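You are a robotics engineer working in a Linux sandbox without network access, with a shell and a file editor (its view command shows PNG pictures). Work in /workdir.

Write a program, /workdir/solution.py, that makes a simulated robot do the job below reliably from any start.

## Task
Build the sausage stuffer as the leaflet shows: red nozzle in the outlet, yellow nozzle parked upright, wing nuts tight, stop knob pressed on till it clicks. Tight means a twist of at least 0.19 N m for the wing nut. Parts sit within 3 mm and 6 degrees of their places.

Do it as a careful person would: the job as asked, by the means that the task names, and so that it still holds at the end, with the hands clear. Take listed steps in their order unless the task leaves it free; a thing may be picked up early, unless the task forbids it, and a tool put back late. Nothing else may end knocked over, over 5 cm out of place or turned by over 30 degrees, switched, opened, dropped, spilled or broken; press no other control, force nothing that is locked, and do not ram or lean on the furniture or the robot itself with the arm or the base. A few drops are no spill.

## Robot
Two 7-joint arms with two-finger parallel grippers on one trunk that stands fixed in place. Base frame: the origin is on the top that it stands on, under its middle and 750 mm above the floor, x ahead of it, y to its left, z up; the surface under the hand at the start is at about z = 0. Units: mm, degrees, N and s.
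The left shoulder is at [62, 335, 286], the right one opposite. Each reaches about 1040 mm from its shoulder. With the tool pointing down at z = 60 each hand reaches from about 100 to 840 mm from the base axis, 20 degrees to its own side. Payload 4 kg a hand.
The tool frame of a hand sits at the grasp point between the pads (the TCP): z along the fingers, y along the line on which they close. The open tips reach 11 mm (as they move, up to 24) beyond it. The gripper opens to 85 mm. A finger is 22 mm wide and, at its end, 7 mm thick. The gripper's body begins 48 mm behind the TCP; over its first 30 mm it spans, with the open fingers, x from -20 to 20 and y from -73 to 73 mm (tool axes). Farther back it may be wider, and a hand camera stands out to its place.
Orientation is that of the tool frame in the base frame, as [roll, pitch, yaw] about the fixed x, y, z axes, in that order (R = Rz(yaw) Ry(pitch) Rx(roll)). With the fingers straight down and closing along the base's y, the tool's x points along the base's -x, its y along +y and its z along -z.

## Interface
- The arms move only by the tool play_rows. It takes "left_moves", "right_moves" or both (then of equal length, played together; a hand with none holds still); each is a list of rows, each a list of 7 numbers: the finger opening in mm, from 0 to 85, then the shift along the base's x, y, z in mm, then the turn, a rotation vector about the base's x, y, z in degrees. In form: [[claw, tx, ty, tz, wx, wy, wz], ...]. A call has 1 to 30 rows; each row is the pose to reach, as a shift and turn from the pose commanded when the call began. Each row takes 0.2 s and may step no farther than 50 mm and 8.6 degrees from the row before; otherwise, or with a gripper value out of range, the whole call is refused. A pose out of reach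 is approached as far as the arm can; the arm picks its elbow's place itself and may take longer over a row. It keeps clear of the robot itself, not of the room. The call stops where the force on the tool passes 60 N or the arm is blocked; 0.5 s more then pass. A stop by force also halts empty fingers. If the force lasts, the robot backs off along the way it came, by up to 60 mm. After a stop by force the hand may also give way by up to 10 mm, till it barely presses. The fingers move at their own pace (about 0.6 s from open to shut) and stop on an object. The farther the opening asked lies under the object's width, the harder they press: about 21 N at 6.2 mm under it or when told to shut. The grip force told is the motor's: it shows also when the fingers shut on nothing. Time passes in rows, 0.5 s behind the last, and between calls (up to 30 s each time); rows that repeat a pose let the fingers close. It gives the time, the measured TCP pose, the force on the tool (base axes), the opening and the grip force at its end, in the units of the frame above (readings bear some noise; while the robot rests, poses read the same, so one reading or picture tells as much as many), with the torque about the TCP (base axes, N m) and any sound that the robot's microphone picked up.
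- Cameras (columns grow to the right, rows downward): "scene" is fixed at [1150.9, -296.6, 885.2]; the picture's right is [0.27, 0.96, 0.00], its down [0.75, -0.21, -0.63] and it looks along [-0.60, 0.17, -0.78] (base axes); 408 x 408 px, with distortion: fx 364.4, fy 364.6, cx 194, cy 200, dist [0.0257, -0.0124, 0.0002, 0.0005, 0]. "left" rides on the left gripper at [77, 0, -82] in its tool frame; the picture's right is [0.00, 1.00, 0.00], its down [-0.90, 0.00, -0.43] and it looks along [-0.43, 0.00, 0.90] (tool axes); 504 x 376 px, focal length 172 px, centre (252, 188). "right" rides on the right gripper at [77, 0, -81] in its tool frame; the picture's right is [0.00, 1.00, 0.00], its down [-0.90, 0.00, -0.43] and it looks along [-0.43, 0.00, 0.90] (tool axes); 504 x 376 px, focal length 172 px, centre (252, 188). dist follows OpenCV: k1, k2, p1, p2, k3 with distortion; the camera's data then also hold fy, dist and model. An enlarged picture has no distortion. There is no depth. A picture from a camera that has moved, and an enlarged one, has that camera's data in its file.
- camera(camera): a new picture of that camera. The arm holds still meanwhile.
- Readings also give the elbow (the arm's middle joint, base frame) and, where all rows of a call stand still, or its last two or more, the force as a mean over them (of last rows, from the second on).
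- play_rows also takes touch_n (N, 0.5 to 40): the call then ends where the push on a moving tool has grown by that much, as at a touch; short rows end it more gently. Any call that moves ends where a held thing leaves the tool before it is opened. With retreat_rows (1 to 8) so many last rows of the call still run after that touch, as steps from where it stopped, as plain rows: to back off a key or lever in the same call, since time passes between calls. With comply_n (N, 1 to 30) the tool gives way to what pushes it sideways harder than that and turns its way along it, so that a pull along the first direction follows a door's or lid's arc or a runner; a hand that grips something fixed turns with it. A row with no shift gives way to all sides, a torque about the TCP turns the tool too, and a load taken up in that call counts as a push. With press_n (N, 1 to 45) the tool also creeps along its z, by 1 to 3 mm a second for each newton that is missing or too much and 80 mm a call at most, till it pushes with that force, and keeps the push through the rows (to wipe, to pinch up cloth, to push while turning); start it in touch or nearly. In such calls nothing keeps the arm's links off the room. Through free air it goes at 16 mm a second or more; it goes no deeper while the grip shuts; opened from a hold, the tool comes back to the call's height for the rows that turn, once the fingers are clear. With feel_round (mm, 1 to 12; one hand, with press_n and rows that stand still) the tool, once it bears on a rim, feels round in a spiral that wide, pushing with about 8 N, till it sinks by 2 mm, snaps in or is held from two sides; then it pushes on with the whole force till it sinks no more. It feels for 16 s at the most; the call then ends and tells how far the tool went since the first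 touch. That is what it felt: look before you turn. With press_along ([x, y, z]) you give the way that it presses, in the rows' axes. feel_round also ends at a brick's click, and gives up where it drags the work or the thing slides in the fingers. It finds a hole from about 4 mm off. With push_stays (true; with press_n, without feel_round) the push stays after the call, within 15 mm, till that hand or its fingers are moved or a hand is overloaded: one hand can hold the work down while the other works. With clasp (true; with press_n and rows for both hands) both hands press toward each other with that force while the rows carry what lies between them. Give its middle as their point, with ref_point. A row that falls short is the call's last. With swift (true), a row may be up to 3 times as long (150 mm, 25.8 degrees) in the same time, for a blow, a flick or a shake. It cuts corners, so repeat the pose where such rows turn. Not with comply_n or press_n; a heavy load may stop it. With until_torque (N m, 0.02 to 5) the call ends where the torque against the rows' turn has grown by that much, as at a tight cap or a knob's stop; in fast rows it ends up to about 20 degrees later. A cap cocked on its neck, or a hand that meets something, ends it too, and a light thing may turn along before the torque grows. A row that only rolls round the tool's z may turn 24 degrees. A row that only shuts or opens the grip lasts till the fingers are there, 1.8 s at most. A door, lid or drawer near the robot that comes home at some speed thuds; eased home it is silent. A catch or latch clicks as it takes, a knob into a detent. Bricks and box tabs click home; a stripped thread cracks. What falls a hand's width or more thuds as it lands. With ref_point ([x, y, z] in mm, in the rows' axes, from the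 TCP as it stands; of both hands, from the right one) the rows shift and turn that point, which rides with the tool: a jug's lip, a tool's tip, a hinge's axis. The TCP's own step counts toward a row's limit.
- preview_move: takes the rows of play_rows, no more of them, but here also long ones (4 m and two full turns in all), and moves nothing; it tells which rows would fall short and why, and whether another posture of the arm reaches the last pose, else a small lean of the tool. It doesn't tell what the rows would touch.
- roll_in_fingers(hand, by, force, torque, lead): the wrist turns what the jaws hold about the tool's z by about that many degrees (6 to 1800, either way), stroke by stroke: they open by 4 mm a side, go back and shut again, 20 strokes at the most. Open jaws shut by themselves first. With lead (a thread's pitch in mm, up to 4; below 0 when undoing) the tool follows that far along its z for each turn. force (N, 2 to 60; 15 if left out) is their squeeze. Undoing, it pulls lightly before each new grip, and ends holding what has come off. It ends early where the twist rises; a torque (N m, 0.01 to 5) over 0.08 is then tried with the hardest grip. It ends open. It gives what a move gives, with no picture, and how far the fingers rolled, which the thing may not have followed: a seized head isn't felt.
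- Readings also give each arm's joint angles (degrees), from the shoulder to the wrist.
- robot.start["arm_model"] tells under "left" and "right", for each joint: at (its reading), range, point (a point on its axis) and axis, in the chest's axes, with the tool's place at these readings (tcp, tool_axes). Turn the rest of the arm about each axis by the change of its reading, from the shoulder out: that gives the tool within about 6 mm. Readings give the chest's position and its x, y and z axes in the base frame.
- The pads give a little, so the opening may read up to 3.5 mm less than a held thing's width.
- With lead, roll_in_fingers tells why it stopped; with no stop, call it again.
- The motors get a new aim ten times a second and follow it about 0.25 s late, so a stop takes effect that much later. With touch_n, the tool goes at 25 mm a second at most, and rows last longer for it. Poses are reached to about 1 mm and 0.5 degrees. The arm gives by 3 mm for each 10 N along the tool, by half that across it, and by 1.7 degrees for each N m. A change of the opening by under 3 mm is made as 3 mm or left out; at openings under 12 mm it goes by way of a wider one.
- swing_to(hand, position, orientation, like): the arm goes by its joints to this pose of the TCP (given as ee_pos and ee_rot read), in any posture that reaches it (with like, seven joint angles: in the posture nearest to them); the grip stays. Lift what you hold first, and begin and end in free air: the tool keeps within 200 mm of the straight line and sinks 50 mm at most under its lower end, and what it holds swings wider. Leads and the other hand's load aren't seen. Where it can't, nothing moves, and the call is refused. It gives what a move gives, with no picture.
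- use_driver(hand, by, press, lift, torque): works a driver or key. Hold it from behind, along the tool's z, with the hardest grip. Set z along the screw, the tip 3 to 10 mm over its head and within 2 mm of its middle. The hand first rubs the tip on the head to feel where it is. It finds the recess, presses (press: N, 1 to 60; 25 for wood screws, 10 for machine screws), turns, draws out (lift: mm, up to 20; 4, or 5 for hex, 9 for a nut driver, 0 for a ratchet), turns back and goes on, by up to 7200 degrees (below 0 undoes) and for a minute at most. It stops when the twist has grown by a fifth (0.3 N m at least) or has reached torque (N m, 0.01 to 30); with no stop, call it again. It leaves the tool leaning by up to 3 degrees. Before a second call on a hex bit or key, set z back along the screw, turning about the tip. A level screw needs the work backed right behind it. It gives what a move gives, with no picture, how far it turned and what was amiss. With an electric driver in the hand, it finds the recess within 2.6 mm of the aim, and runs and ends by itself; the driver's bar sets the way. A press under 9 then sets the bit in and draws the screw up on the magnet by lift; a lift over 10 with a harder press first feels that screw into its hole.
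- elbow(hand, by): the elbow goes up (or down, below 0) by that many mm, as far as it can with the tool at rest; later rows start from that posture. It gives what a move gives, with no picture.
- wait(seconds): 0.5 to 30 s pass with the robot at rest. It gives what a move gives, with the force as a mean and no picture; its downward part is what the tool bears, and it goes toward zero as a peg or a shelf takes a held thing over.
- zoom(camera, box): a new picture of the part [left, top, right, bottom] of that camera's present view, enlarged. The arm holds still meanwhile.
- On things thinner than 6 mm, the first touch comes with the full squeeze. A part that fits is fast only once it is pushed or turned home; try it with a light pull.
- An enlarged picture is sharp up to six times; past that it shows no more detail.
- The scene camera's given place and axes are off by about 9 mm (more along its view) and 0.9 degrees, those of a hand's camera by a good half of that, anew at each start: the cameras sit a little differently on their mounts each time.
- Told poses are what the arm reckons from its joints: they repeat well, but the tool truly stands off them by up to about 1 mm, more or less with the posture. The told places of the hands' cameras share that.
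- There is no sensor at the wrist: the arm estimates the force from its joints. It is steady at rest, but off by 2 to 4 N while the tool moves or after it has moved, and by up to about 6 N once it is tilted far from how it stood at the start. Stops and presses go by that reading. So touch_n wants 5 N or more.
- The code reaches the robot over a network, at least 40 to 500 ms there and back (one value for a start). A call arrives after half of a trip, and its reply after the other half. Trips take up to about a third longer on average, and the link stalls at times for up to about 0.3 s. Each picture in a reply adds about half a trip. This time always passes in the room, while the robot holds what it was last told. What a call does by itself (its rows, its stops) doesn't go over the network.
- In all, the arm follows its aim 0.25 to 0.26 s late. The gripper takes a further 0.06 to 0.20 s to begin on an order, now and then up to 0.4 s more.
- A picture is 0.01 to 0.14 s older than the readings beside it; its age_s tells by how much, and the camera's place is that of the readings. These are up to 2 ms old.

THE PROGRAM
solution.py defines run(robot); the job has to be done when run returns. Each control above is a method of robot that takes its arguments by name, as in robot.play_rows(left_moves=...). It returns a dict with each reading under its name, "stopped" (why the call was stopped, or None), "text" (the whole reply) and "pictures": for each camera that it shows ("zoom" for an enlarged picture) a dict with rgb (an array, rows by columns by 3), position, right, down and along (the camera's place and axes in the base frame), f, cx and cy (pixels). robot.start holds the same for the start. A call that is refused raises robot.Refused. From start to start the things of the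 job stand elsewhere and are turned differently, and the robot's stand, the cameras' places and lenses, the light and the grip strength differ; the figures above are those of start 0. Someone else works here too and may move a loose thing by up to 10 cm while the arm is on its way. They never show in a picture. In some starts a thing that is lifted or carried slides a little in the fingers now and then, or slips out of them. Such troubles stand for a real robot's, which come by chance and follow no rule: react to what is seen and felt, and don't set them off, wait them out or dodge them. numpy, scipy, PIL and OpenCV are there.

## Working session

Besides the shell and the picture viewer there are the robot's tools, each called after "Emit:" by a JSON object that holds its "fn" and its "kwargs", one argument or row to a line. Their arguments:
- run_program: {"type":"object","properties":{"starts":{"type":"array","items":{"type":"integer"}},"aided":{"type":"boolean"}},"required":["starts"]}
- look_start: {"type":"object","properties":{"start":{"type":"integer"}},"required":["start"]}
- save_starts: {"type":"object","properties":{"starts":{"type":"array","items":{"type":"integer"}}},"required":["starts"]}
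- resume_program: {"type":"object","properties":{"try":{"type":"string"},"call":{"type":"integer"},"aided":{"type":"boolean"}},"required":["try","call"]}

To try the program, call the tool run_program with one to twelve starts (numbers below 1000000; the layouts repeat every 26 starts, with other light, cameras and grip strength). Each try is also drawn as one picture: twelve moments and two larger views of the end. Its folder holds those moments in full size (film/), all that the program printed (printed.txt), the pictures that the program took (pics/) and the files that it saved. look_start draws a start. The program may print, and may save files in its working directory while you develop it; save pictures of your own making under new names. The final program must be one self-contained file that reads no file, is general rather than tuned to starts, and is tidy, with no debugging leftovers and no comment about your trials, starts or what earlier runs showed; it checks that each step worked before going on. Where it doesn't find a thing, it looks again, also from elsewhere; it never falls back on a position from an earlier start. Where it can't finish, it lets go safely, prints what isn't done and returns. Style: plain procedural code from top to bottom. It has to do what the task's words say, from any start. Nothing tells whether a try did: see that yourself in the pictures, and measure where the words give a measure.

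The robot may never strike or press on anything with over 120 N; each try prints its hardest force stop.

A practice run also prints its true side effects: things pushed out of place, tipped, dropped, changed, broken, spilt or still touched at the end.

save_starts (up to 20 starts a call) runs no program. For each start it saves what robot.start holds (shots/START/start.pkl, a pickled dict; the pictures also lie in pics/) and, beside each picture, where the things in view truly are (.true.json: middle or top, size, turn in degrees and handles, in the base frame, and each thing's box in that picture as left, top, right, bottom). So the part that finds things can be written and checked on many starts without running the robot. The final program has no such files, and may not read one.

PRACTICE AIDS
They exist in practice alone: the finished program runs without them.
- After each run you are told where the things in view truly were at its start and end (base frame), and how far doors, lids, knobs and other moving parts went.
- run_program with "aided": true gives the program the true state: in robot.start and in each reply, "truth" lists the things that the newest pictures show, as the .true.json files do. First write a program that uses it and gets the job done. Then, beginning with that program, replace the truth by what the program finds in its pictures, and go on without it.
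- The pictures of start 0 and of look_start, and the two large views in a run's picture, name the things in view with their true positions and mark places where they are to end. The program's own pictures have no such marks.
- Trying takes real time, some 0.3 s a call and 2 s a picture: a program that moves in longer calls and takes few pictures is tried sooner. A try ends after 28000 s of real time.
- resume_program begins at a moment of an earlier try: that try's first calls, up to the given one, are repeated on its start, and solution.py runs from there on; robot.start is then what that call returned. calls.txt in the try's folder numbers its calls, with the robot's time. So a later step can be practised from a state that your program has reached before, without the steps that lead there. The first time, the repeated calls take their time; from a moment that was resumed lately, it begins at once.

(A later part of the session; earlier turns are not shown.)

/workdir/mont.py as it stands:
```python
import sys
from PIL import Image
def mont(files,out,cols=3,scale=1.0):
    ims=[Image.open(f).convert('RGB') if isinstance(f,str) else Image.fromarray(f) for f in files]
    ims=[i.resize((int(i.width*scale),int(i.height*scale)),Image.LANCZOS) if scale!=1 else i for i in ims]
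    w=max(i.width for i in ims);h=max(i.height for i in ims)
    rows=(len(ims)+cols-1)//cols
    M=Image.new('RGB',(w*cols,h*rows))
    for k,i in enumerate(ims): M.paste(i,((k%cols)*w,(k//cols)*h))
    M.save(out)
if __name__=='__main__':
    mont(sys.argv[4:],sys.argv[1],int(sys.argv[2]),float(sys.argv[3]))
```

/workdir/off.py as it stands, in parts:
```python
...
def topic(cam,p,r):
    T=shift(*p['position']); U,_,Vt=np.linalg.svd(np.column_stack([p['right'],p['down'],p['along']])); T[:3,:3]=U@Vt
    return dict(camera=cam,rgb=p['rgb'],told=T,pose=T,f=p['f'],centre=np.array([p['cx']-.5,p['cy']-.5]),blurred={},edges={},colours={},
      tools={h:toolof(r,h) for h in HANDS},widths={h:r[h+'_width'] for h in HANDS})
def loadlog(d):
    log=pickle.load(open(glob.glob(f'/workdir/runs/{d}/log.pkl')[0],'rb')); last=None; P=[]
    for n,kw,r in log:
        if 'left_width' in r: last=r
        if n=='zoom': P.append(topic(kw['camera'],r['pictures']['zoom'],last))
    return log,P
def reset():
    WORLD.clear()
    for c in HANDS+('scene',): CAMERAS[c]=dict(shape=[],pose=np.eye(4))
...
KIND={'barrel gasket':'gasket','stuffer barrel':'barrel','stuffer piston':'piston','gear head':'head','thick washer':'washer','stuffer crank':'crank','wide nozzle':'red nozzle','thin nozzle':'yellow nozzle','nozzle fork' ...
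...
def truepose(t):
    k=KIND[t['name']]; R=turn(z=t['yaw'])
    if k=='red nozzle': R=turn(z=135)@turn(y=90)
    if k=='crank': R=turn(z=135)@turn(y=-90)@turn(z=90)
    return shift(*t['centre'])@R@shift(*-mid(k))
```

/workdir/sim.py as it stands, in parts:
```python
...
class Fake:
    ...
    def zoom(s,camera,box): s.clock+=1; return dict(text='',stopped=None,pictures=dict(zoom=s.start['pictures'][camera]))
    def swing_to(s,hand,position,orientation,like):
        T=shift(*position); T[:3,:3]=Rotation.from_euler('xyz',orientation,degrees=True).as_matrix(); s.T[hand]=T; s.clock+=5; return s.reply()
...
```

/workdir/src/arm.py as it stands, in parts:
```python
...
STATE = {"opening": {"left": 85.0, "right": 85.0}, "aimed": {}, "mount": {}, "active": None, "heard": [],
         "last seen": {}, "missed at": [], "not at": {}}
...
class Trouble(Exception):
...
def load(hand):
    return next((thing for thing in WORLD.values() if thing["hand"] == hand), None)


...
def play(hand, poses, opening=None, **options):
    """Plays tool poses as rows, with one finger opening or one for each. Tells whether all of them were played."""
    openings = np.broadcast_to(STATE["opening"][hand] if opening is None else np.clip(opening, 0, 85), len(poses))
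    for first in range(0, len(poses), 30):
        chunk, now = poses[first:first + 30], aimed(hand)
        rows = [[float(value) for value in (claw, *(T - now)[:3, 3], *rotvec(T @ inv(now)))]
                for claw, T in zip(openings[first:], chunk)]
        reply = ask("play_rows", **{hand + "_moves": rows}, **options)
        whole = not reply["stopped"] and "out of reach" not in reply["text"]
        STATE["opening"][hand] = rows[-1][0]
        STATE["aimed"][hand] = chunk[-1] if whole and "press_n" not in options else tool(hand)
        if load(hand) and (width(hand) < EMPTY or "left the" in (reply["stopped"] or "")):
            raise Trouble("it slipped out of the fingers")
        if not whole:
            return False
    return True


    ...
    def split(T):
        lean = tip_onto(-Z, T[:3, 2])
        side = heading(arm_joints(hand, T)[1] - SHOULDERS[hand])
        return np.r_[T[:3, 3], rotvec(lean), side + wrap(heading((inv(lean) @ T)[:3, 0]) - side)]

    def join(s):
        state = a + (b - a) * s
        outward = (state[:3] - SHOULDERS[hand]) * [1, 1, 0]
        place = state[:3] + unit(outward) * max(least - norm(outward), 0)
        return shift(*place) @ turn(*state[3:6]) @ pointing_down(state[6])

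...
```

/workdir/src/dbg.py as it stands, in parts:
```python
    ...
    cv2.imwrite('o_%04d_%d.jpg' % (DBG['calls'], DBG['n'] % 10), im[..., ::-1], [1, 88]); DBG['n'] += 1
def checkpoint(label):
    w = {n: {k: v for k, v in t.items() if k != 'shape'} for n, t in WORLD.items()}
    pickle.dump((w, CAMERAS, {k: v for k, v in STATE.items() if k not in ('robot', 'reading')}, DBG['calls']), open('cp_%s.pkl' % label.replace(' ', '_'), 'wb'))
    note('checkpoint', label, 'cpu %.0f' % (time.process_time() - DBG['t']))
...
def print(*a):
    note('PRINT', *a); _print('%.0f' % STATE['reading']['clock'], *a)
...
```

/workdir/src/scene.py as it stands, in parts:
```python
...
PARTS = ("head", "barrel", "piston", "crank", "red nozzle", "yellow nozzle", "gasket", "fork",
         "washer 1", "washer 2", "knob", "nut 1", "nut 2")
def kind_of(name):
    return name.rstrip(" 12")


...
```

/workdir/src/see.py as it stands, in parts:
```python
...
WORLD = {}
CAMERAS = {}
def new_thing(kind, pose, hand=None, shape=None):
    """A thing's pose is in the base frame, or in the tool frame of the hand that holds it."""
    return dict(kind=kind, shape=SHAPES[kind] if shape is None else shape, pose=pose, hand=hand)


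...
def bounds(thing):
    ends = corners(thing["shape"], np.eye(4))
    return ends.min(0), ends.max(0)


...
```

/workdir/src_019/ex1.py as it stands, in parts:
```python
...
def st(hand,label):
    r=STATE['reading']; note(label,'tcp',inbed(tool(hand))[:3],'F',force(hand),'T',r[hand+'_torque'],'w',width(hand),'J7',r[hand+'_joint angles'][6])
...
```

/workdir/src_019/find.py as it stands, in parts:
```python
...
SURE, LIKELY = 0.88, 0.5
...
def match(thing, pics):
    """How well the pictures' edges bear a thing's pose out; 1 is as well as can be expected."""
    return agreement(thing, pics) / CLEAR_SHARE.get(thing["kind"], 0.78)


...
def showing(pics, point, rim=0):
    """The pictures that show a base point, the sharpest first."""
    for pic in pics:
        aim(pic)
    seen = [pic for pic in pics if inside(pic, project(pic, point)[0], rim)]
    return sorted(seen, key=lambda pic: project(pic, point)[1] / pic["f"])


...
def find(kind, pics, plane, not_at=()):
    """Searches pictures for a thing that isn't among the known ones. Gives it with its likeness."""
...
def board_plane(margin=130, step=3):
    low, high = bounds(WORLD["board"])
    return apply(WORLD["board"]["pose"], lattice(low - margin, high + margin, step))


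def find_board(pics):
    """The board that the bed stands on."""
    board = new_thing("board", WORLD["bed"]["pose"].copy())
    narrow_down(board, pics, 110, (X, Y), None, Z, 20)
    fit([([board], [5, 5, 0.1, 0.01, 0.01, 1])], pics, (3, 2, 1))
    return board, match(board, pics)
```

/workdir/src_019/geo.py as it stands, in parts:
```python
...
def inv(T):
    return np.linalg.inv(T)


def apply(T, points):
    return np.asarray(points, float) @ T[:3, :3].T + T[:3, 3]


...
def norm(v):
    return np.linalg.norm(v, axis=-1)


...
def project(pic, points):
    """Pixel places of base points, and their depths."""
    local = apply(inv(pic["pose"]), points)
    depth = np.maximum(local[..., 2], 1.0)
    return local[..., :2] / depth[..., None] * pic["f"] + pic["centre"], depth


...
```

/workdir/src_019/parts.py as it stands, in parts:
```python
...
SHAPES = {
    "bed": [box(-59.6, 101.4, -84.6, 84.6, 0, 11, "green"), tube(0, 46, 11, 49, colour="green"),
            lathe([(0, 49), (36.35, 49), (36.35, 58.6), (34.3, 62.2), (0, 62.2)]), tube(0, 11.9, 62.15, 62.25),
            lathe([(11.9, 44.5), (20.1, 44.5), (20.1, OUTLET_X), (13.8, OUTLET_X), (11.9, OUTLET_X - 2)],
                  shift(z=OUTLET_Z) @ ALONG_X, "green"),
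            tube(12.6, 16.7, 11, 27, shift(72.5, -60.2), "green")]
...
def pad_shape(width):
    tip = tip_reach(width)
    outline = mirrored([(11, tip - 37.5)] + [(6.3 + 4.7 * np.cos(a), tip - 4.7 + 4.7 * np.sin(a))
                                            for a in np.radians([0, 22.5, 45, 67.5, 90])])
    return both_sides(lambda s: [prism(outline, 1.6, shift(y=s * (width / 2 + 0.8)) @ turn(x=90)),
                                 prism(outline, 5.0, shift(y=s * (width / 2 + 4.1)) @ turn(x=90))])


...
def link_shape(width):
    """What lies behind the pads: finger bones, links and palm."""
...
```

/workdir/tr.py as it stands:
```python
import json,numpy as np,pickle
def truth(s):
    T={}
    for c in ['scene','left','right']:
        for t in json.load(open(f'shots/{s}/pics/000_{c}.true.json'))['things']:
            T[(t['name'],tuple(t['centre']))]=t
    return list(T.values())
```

```bash
cd /workdir && cat > an.py <<'E'
# condensed anomalies of runs: python3 an.py 022 [starts]
import sys,glob,re,os
for d in sorted(glob.glob(f'/workdir/runs/{sys.argv[1]}_start*')):
    if len(sys.argv)>2 and d.split('start')[-1] not in sys.argv[2:]: continue
    if not os.path.exists(d+'/notes.txt'): continue
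    L=[re.sub(' +',' ',l.rstrip()).replace('[ ','[') for l in open(d+'/notes.txt')]
    print('==',d.split('/')[-1],L[-1][:60] if L else '')
    ins=[];tight=False;st=[];takes=[]
    for l in L:
        m=re.match(r'\[(\d+) (\d+)s\] (.*)',l)
        if not m: print(l[:200]); continue
        c,t,x=m.groups(); w=x.split(); show=False; fl=lambda s:[float(v) for v in re.findall(r'-?\d+\.\d*|-?\d+',s)]
        if w[0]=='PRINT' or 'out of reach' in x or 'since the first touch' in x or 'thud' in x or 'crack' in x or w[0] in('elbow',) or 'Traceback' in x: show=True
        if w[0]=='swing_to' and int(c)>4: show=True
        if w[0]=='found' and float(x.split('[')[0].split()[-1])<0.75: show=True
        if w[0]=='confirm':
            v=fl(x[x.index('['):]); show=v[6]<0.75 or max(map(abs,v[:3]))>5
        if w[0]=='held': v=fl(x[x.index('['):]); show=v[6]<0.7 or max(map(abs,v[:6]))>2.5
        if w[0]=='bed': v=fl(x); show=(v[6]<0.7 and v[7]>150) or max(map(abs,v[:6]))>2
        if w[0]=='line': v=fl(x[x.index('['):]); show=v[6]<0.65 or max(map(abs,v[:6]))>2
        if w[0]=='slide': v=fl(x[x.index('short'):]); show=v[0]>2 or max(map(abs,v[1:4]))>10
        if w[0]=='nut': v=fl(x[x.index('['):]); show=v[6]<0.85
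        if w[0]=='rolled': v=fl(x); show=max(map(abs,v[:2]))>8
        if w[0]=='inspect':
            n=x.split(' gap')[0].split(); v=fl(x[x.index('gap'):]); ins.append('%s%s %s/%.1f/%.0f'%(n[1][:3],n[2] if len(n)>3 and n[2].isdigit() else '',n[-1][:4],v[0],v[1]))
        if w[0]=='checkpoint' and w[1]=='tighten': st.append('|')
        if w[0]=='stroke': st.append('%s:%.0f%s'%(w[2],float(w[6]),'!' if w[7]=='True' else '') if float(w[6])<170 or w[7]=='True' else w[2])
        if w[0]=='tamp': ins.append('TAMP')
        if w[0]=='set': ins.append('(set %s)'%w[2])
        if 'heard' in x: ins.append('<'+x[x.index('heard')+7:][:12]+'>')
        if show: print('  ',l[:170])
    print('  ',', '.join(ins)); print('   strokes',' '.join(st))
E
python3 an.py 022 134 135 137 139; dmesg 2>/dev/null | tail -5; cat runs/022_start131/notes.txt runs/022_start131/printed.txt; ls runs/022_start131/pics | wc -l; for s in 133 136 138 140 141 142; do tail -1 runs/022_start$s/notes.txt; done
```

```text
== 022_start134 [443 1001s] end cpu 300
   [42 66s] found head 0.67 [374.61 129.4 -10.84 1.14 -0.4 44.79]
   [97 178s] confirm head [-3.11 -1.78 10.46 -0.85 0.91 0.06] 1.09 [374.11 125.64 -0.72 -0.02 0.12 44.83]
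   gas 1.21/1.0/1, bar 1.06/0.1/0, pis 0.93/1.5/0, hea 0.96/0.4/0, was1 0.98/0.5/0, was2 0.96/0.3/0, (set nut), <snap | stopp>, kno 0.92/1.0/0, cra 0.95/4.6/3, TAMP, cra 0.81/0.8/2, red 1.13/0.6/3, for 1.18/0.5/1, yel 1.11/1.2/1
   strokes 1 1 1 1 1 1 1 1 1 1 2 2 2 2 2 2 2 2 2 2 2 | 2:83! 1:152 2:0! 1:28!
== 022_start135 [465 1040s] end cpu 230
   [41 63s] found barrel 0.67 [-436.31 63.83 -2.03 11.58 -11.77 -88.05]
   [128 243s] confirm washer 1 [0.79 0.21 6.67 -0. -0.02 0. ] 1.07 [-123.96 -170.4 7.64 -0.09 0.03 142.42]
   [150 282s] confirm washer 2 [0.19 0.98 6.65 0. -0.02 -0. ] 1.07 [-69.95 -169.77 7.75 -0.03 0.03 92.08]
   [343 787s] confirm knob [-0.08 0.1 -0.25 0.01 0.2 0. ] 0.68 [-96.94 77.29 -0.89 0.03 -0.22 1.9 ]
   gas 1.16/1.2/1, bar 1.05/4.4/1, bar 1.17/0.4/0, pis 1.08/1.7/1, hea 0.86/0.4/0, was1 0.95/0.8/0, was2 0.95/0.6/0, <snap | stopp>, kno 0.86/0.5/0, cra 0.90/3.8/2, TAMP, cra 0.77/1.2/2, red 1.07/1.2/3, for 1.12/1.8/2, yel 1.06/2.0/1
   strokes 1 1 1 1 1 1 1 1 1 1 2 2 2 2 2 2 2 2 2 2 2 | 2:77! 1:87 2:2! 1:93! 2:2! 1:-0!
== 022_start137 [507 1176s] end cpu 268
   [62 112s] confirm barrel [-11.52 10.39 0.11 0.12 -0.5 -0. ] 0.05 [-275.08 -2.29 -0.04 0.03 -0.05 51.37]
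   [62 112s] PRINT barrel: it is not where it was seen
   [164 317s] confirm washer 2 [1.32 -0.35 6.77 0.04 0.12 0. ] 1.03 [-69.82 -169.92 7.6 -0.13 0.14 83.53]
   [168 325s] PRINT washer 2: the fingers shut to 0 mm on it, not to 23
   [173 333s] confirm washer 2 [-10.1 -5.61 -1.05 -1.37 -12.01 0.14] 0.76 [-65.37 -180.71 6.5 7.48 -10.63 83.38]
   [178 344s] confirm washer 2 [-3.04 -0.85 8.64 0.6 -0.27 -0. ] 0.59 [-65.09 -183.28 10.32 6.68 -11.65 91.62]
   [180 348s] PRINT washer 2: the fingers shut to 0 mm on it, not to 23
   [185 356s] confirm washer 2 [-5.62 -10.19 -7.74 4.09 -0.48 -0.02] 0.83 [-54.4 -187.13 2.17 10.34 -8.7 90.92]
   [199 396s] held washer [-0.89 -0.35 -1.24] [3.98 -0.7 0.03] 0.79
   [449 1056s] bed [-1.15 0.34 0.36 -0. -0. 0.11] 0.33 159.10
   gas 1.16/1.1/0, bar 0.97/0.5/0, pis 0.92/0.9/0, hea 0.89/0.3/0, was1 0.99/0.5/1, was2 0.94/0.5/0, (set nut), <snap | stopp>, kno 0.90/0.7/0, cra 0.99/7.0/2, TAMP, cra 0.80/0.7/2, red 1.11/1.1/2, for 1.23/0.4/1, yel 1.13/2.2/1
   strokes 1 1 1 1 1 1 1 1 1 1 2 2 2 2 2 2 2 2 2 2 2 | 2:79! 1:90 2:5! 1:81! 2:0! 1:12!
== 022_start139 [426 978s] end cpu 235
   [43 70s] found barrel 0.62 [-136.22 9.07 -0.6 -1.11 -0.39 -130.67]
   gas 1.20/1.2/0, bar 0.92/2.8/0, pis 0.85/1.8/0, hea 1.01/0.2/0, was1 0.90/0.6/0, was2 0.89/0.7/0, <snap | stopp>, kno 0.96/0.9/0, cra 0.94/4.5/3, TAMP, cra 0.79/0.6/2, red 1.12/1.7/2, for 1.18/1.6/3, yel 1.09/0.7/1
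   strokes 1 1 1 1 1 1 1 1 1 1 1 2 2 2 2 2 2 2 2 2 2 2 | 2:42! 1:28!
[13 35s] left cam [ 3.75  6.13 -2.88  0.17 -0.45 -0.13] bed [424.64 -28.21  12.37   0.     0.   135.16] 1.04 0.92
[35 66s] right cam [-5.67  0.61 -2.58  0.16  0.25  0.32] bed [424.77 -28.15  12.24   0.     0.   135.19] 1.08 0.91
[43 73s] leaflet 1.15 [-236.39  267.92  -11.63    0.48    0.24   -7.43]
54
[43 81s] found piston 1.08 [-313.17   67.14   -0.81   -0.01    0.21 -137.24]
[43 85s] found fork 1.03 [ 108.81 -169.51   -0.29    0.22   -2.15   -0.06]
[43 71s] found head 1.05 [302.1  -12.95  -0.07  -0.16  -0.18 -27.28]
[43 65s] found head 0.99 [360.03  43.71  -0.25  -0.36  -0.21 -53.24]
[41 68s] found head 1.05 [288.94  48.75  -0.68  -0.03  -0.23 162.29]
[43 66s] found piston 1.05 [-360.37   75.49   -0.47   -0.32   -0.04 -125.24]
```

```bash
cd /workdir && cat t6.py | head -60; grep "rolled" runs/022_start134/notes.txt | tail -5;  grep "rolled" runs/022_start139/notes.txt | tail -3
```

```text
import os; os.environ['SRC']='geo parts see find'
from off import *
from tr import truth
ORDER=['head','barrel','piston','crank','red nozzle','yellow nozzle','gasket','fork','washer','washer','knob','nut','nut']
for s in map(int,sys.argv[2:]):
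    reset(); log,P=loadlog(f'018_start{s}')
    w,cams,st,_=pickle.load(open(f'runs/018_start{s}/cp_cal.pkl','rb')); CAMERAS.update(cams)
    B=w['bed']['pose']; WORLD['bed']=new_thing('bed',B.copy()); T=truth(s%26)
    wide=[P[i] for i in (10,17,20,23)]
    t0=time.time(); WORLD['board'],q=find_board(wide); out=['board %.2f %s %.0fs'%(q,p6(inv(B)@WORLD['board']['pose']).round(1),time.time()-t0)]
    WORLD['holders']=new_thing('holders',WORLD['board']['pose'])
    L=truepose([t for t in T if 'leaflet' in t['name']][0])
    if 'l' in sys.argv[1]:
        t0=time.time(); WORLD['leaflet'],q=find('leaflet',wide,board_plane(400,10)); out.append('leaf %.2f %s %.0fs'%(q,p6(inv(L)@WORLD['leaflet']['pose']).round(1),time.time()-t0))
        mont([overlay(p,list(WORLD.values()),gain=1) for p in wide],f'/tmp/w{s}.png',2)
    else: WORLD['leaflet']=new_thing('leaflet',L)
    pics=[P[i] for i in (6,7,8,9,15,16,18,19,21,22)]
    for n,k in enumerate(ORDER if 'p' in sys.argv[1] else []):
        t0=time.time(); th,q=find(k,pics,board_plane())
        c=apply(th['pose'],np.mean(bounds(th),axis=0))
        e=min((c-t['centre'] for t in T if KIND[t['name']]==k),key=norm)
        out.append('%s %.2f e%.0f t%.0f %.0fs%s'%(k[:4],q,norm(e),angle_between(th['pose'][:3,2],Z),time.time()-t0,' <<<' if norm(e)>5 or q<LIKELY else ''))
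        if q>LIKELY: WORLD[k+str(n)]=th
    print(s,' | '.join(out),flush=True)
    mont([overlay(p,list(WORLD.values()),gain=1) for p in pics],f'/tmp/s{s}.png',4,.75)
[297 680s] rolled F [-0.5  1.3 -0.4] moved [ 0.4 -0.8 -0.4] T [-0.25, -0.24, -0.08]
[301 695s] rolled F [0.7 0.3 2.4] moved [-0.8  0.5 -0.1] T [-0.17, 0.01, 0.1]
[308 719s] rolled F [1.8 5.1 1.4] moved [-0.3  0.3 -0.5] T [-0.36, 0.12, 0.3]
[315 738s] rolled F [1.4 2.1 1.1] moved [ 0.5  0.9 -0.1] T [-0.52, -0.01, 0.33]
[322 756s] rolled F [3.9 2.4 2.6] moved [-0.5  0.4 -0.3] T [-0.37, 0.5, 0.24]
[293 686s] rolled F [-0.6 -1.5  2.4] moved [ 0.2 -0.8 -0.7] T [-0.21, 0.03, 0.07]
[297 700s] rolled F [-0.8 -0.4  4.2] moved [ 0.3 -0.4 -0.3] T [-0.35, -0.05, 0.25]
[304 717s] rolled F [-1.6 -1.5  2.8] moved [ 0.2 -0.2 -0.4] T [-0.08, -0.16, 0.22]
```

```bash
cd /workdir && cat > t9.py <<'E'
# offline survey on a logged run: time, memory, errors.  python3 t9.py 022_start134
import os,resource; os.environ['SRC']='geo parts see find arm grip scene'
from off import *
import off; G=vars(off)
from tr import truth
G['note']=lambda *a:None; G['shot']=lambda *a:None; G['inbed']=lambda T:0
rss=lambda: resource.getrusage(resource.RUSAGE_SELF).ru_maxrss//1024
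for d in sys.argv[1:]:
    s=int(d.split('start')[1]); reset()
    w,cams,st,n=pickle.load(open(f'runs/{d}/cp_gasket.pkl','rb')); CAMERAS.update(cams); STATE.update(st)
    log=pickle.load(open(f'runs/{d}/log.pkl','rb'))[:n]; P=[];last=None
    for nm,kw,r in log:
        if 'left_width' in r: last=r
        if nm=='zoom': P.append((kw['box'],topic(kw['camera'],r['pictures']['zoom'],last)))
    del log; STATE['reading']=last
    wi=[i for i,(b,p) in enumerate(P) if b[2]-b[0]>500 and i>5 and P[i-1][0][2]-P[i-1][0][0]<300 and np.allclose(P[i-2][1]['told'],p['told'],atol=.5)]
    wide=[P[i][1] for i in wi]; close=[P[i-k][1] for i in wi for k in (2,1)]; del P
    WORLD['bed']=new_thing('bed',w['bed']['pose']); T=truth(s%26); t0=time.time(); out=[f'{len(wide)} wide, rss {rss()}']
    WORLD['board'],q=find_board(wide); WORLD['holders']=new_thing('holders',WORLD['board']['pose']); out.append('board %.2f %.0fs %d'%(q,time.time()-t0,rss()))
    t0=time.time(); WORLD['leaflet'],q=find('leaflet',wide,board_plane(400,10)); out.append('leaf %.2f %.0fs %d'%(q,time.time()-t0,rss())); del wide
    for name in PARTS:
        k=kind_of(name); t0=time.time(); th,q=find(k,close,board_plane())
        c=apply(th['pose'],np.mean(bounds(th),axis=0)); e=min((c-t['centre'] for t in T if KIND[t['name']]==k),key=norm)
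        out.append('%s %.2f e%.0f %.0fs %d%s'%(k[:4],q,norm(e),time.time()-t0,rss(),' <<<' if norm(e)>5 or q<LIKELY else ''))
        if q>LIKELY: WORLD[name]=th
    print(s,' | '.join(out),flush=True)
    print({k:sum(v.nbytes for p in close for v in p[k].values())>>20 for k in('edges','blurred','colours')}, sum(b['table'][0].nbytes for sh in SHAPES.values() for b in sh if 'table' in b)>>20,pad_shape.cache_info(),link_shape.cache_info())
E
OMP_NUM_THREADS=1 python3 t9.py 022_start134
```

```text
134 5 wide, rss 171 | board 1.09 1s 171 | leaf 1.16 1s 215 | head 0.67 e11 99s 247 <<< | barr 0.99 e1 1s 261 | pist 1.05 e1 1s 275 | cran 0.90 e1 7s 283 | red  0.96 e0 2s 290 | yell 1.04 e0 1s 294 | gask 1.17 e1 1s 301 | fork 0.99 e1 2s 311 | wash 1.03 e1 2s 325 | wash 1.02 e1 2s 325 | knob 1.01 e1 1s 329 | nut 0.98 e1 1s 330 | nut 1.07 e1 1s 332
{'edges': 70, 'blurred': 21, 'colours': 50} 52 CacheInfo(hits=4045, misses=1, maxsize=128, currsize=1) CacheInfo(hits=4045, misses=1, maxsize=128, currsize=1)
```

```bash
cd /workdir && cat why.py tr.py; python3 - <<'E'
import os; os.environ['SRC']='geo parts see find'
from off import *
from tr import truth
for s in (2,12,13,16):
    T=truth(s); B=truepose([t for t in T if t['name']=='stuffer bed'][0])
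    for t in T:
        if t.get('tilt',0)>3 or t['name'] in('wing nut','stop knob'): print(s,{k:v for k,v in t.items() if k not in('box',)}, apply(inv(B),t['centre']).round(0))
E
ls shots/2 shots/2/pics
```

```text
from sim import *
def setup(s,upto):
    reset(); STATE.update(opening={h:85.0 for h in HANDS},aimed={},active=None); STATE['reading']=pickle.load(open(f'/workdir/shots/{s}/start.pkl','rb')); seed(s)
    for n in STEPS:
        if n==upto: break
        WORLD[n]['pose']=seat_of(n); WORLD[n]['seat']=STEPS[n]['seat']
def blockers(hand,T,opening):
    out=[]
    for n,t in list(WORLD.items()):
        r=clearances(hand,[T@shift(z=b) for b in(0,-20,-45)],opening,[o for o in WORLD.values() if o is not t])
        if len(r)>2 and r[2]<0: out.append('%s %.1f'%(n,r[2]))
    r=clearances(hand,[T@shift(z=b) for b in(0,-20,-45)],opening,list(WORLD.values()))
    if r[0]<0: out.append('table %.1f'%r[0])
    if r[1]<0: out.append('trunk %.1f'%r[1])
    return out
def why(s,name,spare=False):
    setup(s,name); th=WORLD[name]; print('==',s,name,'at',middle(th),'bed',inbed(th['pose']))
    for g in GRIPS[th['kind']]+(SPARE_GRIPS[th['kind']] if spare else []):
        for h in HANDS:
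            base=spun_like(th['pose'],Z) if th['kind'] in ROUND else th['pose']
            for S in ([np.eye(4)] if th['kind'] not in ROUND else SPINS[::6]):
                T=base@S@g['pose']; lean=angle_between(T[:3,2],-Z); st=max(strain(h,T@shift(z=b)) for b in(0,-45))
                if lean<66 and st<1.3: print(' ',h,'span',g['span'],'lean %d cam %d strain %.2f'%(lean,heading(T[:3,0]),st),blockers(h,T,g['opening']))
inbed=G['inbed']
if __name__=='__main__':
    for a in sys.argv[1:]:
        s,n=a.split(':'); why(int(s),n.replace('_',' '))
import json,numpy as np,pickle
def truth(s):
    T={}
    for c in ['scene','left','right']:
        for t in json.load(open(f'shots/{s}/pics/000_{c}.true.json'))['things']:
            T[(t['name'],tuple(t['centre']))]=t
    return list(T.values())
2 {'name': 'stuffer crank', 'centre': [732.0, -137.0, 25.0], 'size': [89.0, 26.0, 96.0], 'yaw': 135.0, 'tilt': 90, 'foot_top_z': [11.0, 38.0]} [-244. -141.   12.]
2 {'name': 'wide nozzle', 'centre': [338.0, 278.0, 34.0], 'size': [33.0, 33.0, 115.0], 'yaw': 169.0, 'tilt': 90, 'foot_top_z': [17.0, 50.0]} [ 328. -156.   21.]
2 {'name': 'wing nut', 'centre': [584.0, 140.0, 11.0], 'size': [18.0, 38.0, 21.0], 'yaw': 165.0, 'tilt': 0, 'foot_top_z': [0.0, 21.0]} [  56. -232.   -2.]
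2 {'name': 'wing nut', 'centre': [340.0, -148.0, 8.0], 'size': [18.0, 38.0, 21.0], 'yaw': 136.0, 'tilt': 90, 'foot_top_z': [-7.0, 23.0]} [ 25. 144.  -5.]
2 {'name': 'stop knob', 'centre': [652.0, 74.0, 13.0], 'size': [26.0, 26.0, 27.0], 'yaw': 131.0, 'tilt': 90, 'foot_top_z': [-5.0, 31.0]} [ -38. -233.    0.]
12 {'name': 'stuffer crank', 'centre': [732.0, -66.0, 25.0], 'size': [89.0, 26.0, 96.0], 'yaw': 135.0, 'tilt': 90, 'foot_top_z': [11.0, 38.0]} [-244. -141.   12.]
12 {'name': 'wide nozzle', 'centre': [338.0, 348.0, 34.0], 'size': [33.0, 33.0, 115.0], 'yaw': 169.0, 'tilt': 90, 'foot_top_z': [17.0, 50.0]} [ 327. -155.   21.]
12 {'name': 'wing nut', 'centre': [458.0, 327.0, 15.0], 'size': [18.0, 38.0, 21.0], 'yaw': -37.0, 'tilt': 57, 'foot_top_z': [-8.0, 38.0]} [ 227. -225.    2.]
12 {'name': 'wing nut', 'centre': [528.0, -70.0, 23.0], 'size': [18.0, 38.0, 21.0], 'yaw': -93.0, 'tilt': 0, 'foot_top_z': [12.0, 33.0]} [-103.    6.   10.]
12 {'name': 'stop knob', 'centre': [564.0, -116.0, 26.0], 'size': [26.0, 26.0, 27.0], 'yaw': 179.0, 'tilt': 0, 'foot_top_z': [12.0, 39.0]} [-161.   13.   13.]
13 {'name': 'stuffer crank', 'centre': [732.0, -279.0, 25.0], 'size': [89.0, 26.0, 96.0], 'yaw': 135.0, 'tilt': 90, 'foot_top_z': [11.0, 38.0]} [-245. -140.   12.]
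13 {'name': 'wide nozzle', 'centre': [338.0, 136.0, 34.0], 'size': [33.0, 33.0, 115.0], 'yaw': 169.0, 'tilt': 90, 'foot_top_z': [17.0, 50.0]} [ 327. -155.   21.]
13 {'name': 'wing nut', 'centre': [474.0, 113.0, 11.0], 'size': [18.0, 38.0, 21.0], 'yaw': 52.0, 'tilt': 0, 'foot_top_z': [0.0, 21.0]} [ 215. -235.   -2.]
13 {'name': 'wing nut', 'centre': [237.0, -177.0, 12.0], 'size': [18.0, 38.0, 21.0], 'yaw': -89.0, 'tilt': 13, 'foot_top_z': [-3.0, 27.0]} [177. 138.  -1.]
13 {'name': 'stop knob', 'centre': [543.0, -273.0, 26.0], 'size': [26.0, 26.0, 27.0], 'yaw': 148.0, 'tilt': 0, 'foot_top_z': [12.0, 39.0]} [-107.  -11.   13.]
16 {'name': 'stuffer crank', 'centre': [732.0, -137.0, 25.0], 'size': [89.0, 26.0, 96.0], 'yaw': 135.0, 'tilt': 90, 'foot_top_z': [11.0, 38.0]} [-244. -141.   12.]
16 {'name': 'wide nozzle', 'centre': [338.0, 278.0, 34.0], 'size': [33.0, 33.0, 115.0], 'yaw': 169.0, 'tilt': 90, 'foot_top_z': [17.0, 50.0]} [ 328. -156.   21.]
16 {'name': 'wing nut', 'centre': [641.0, 95.0, 11.0], 'size': [18.0, 38.0, 21.0], 'yaw': -19.0, 'tilt': 0, 'foot_top_z': [0.0, 21.0]} [ -16. -240.   -2.]
16 {'name': 'wing nut', 'centre': [585.0, 154.0, 8.0], 'size': [18.0, 38.0, 21.0], 'yaw': 135.0, 'tilt': 90, 'foot_top_z': [-7.0, 23.0]} [  65. -243.   -5.]
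16 {'name': 'stop knob', 'centre': [832.0, -242.0, 26.0], 'size': [26.0, 26.0, 27.0], 'yaw': 34.0, 'tilt': 0, 'foot_top_z': [12.0, 39.0]} [-389. -137.   13.]
shots/2:
pics
start.pkl

shots/2/pics:
000_left.json
000_left.png
000_left.true.json
000_right.json
000_right.png
000_right.true.json
000_scene.json
000_scene.png
000_scene.true.json
```

```bash
cd /workdir && ls runs | tr '\n' ' '; python3 why.py 16:nut_2 | head -3; cat > t10.py <<'E'
import os; os.environ['SRC']='geo parts see find'
from off import *
from tr import truth
log,P=loadlog('018_start28'); reset()
w,cams,st,_=pickle.load(open(f'runs/018_start28/cp_cal.pkl','rb')); CAMERAS.update(cams)
ims=[]
for pt in ([340,-148,8],[652,74,13]):
    for p in showing(P[6:],np.array(pt,float),20)[:3]:
        c=project(p,np.array(pt,float))[0]; r=int(45*p['f']/project(p,np.array(pt,float))[1])
        im=cv2.getRectSubPix(p['rgb'],(2*r,2*r),tuple(map(float,c))); ims.append(cv2.resize(np.clip(im*1.4,0,255).astype(np.uint8),(300,300),interpolation=cv2.INTER_CUBIC))
mont(ims,'/tmp/m.png',3)
E
python3 t10.py
```

```text
002_start0 004_start0 005_start2 006_start2 006_start3 006_start4 007_start2 008_start2 009_start0 009_start12 009_start13 009_start16 009_start19 009_start2 009_start22 009_start25 009_start5 010_start20 011_start20 012_start20 013_start20 014_start20 015_start20 016_start20 017_start20 018_start26 018_start28 018_start31 018_start38 018_start39 018_start45 018_start51 019_start104 019_start107 019_start109 019_start112 019_start113 019_start117 019_start118 019_start124 020_start113 021_start113 022_start130 022_start131 022_start133 022_start134 022_start135 022_start136 022_start137 022_start138 022_start139 022_start140 022_start141 022_start142 == 16 nut 2 at [583.73 155.16   8.97] bed [  56.67 -242.45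   -3.03   17.26   88.79   17.26]
```

View /tmp/m.png

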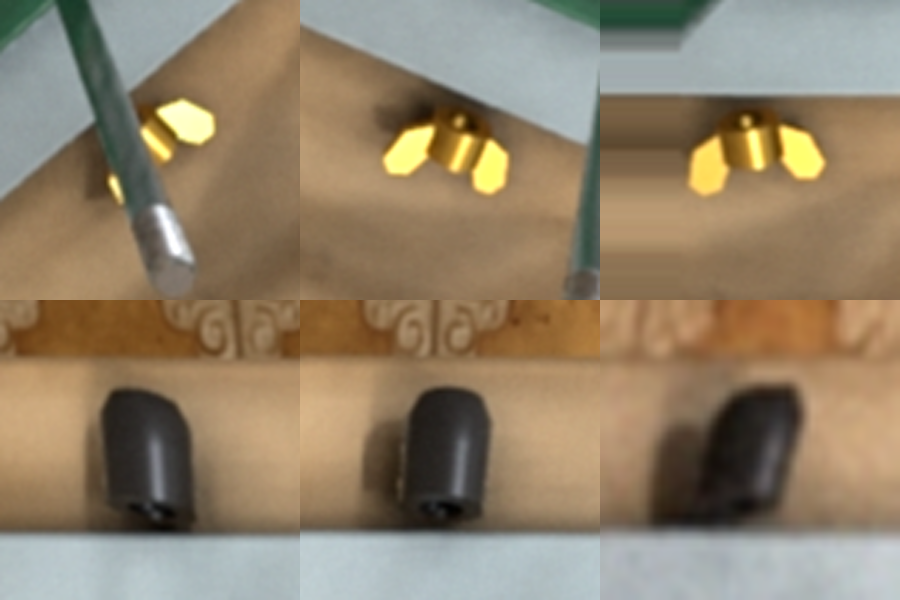

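```bash
cd /workdir && ls && wc -l src/*.py
```

```text
an.py
bedP.pkl
bedP2.pkl
body.py
build.py
cal009.pkl
dry.sh
fl.py
kin0.py
lib0.py
m2.py
m3.py
m_bed.py
m_fin.py
m_parts.py
mfit.py
mont.py
mrun.py
nt.sh
off.py
pics
runs
shots
sim.py
solution.py
src
src_019
start0
t.py
t10.py
t2.py
t3.py
t4.py
t5.py
t6.py
t7.py
t8.py
t9.py
tr.py
why.py
   346 src/arm.py
    63 src/dbg.py
    80 src/ex0.py
   186 src/ex1.py
   158 src/ex2.py
    18 src/ex3.py
   212 src/find.py
   257 src/geo.py
   134 src/grip.py
   580 src/job.py
   134 src/parts.py
   240 src/scene.py
   217 src/see.py
  2625 total
```

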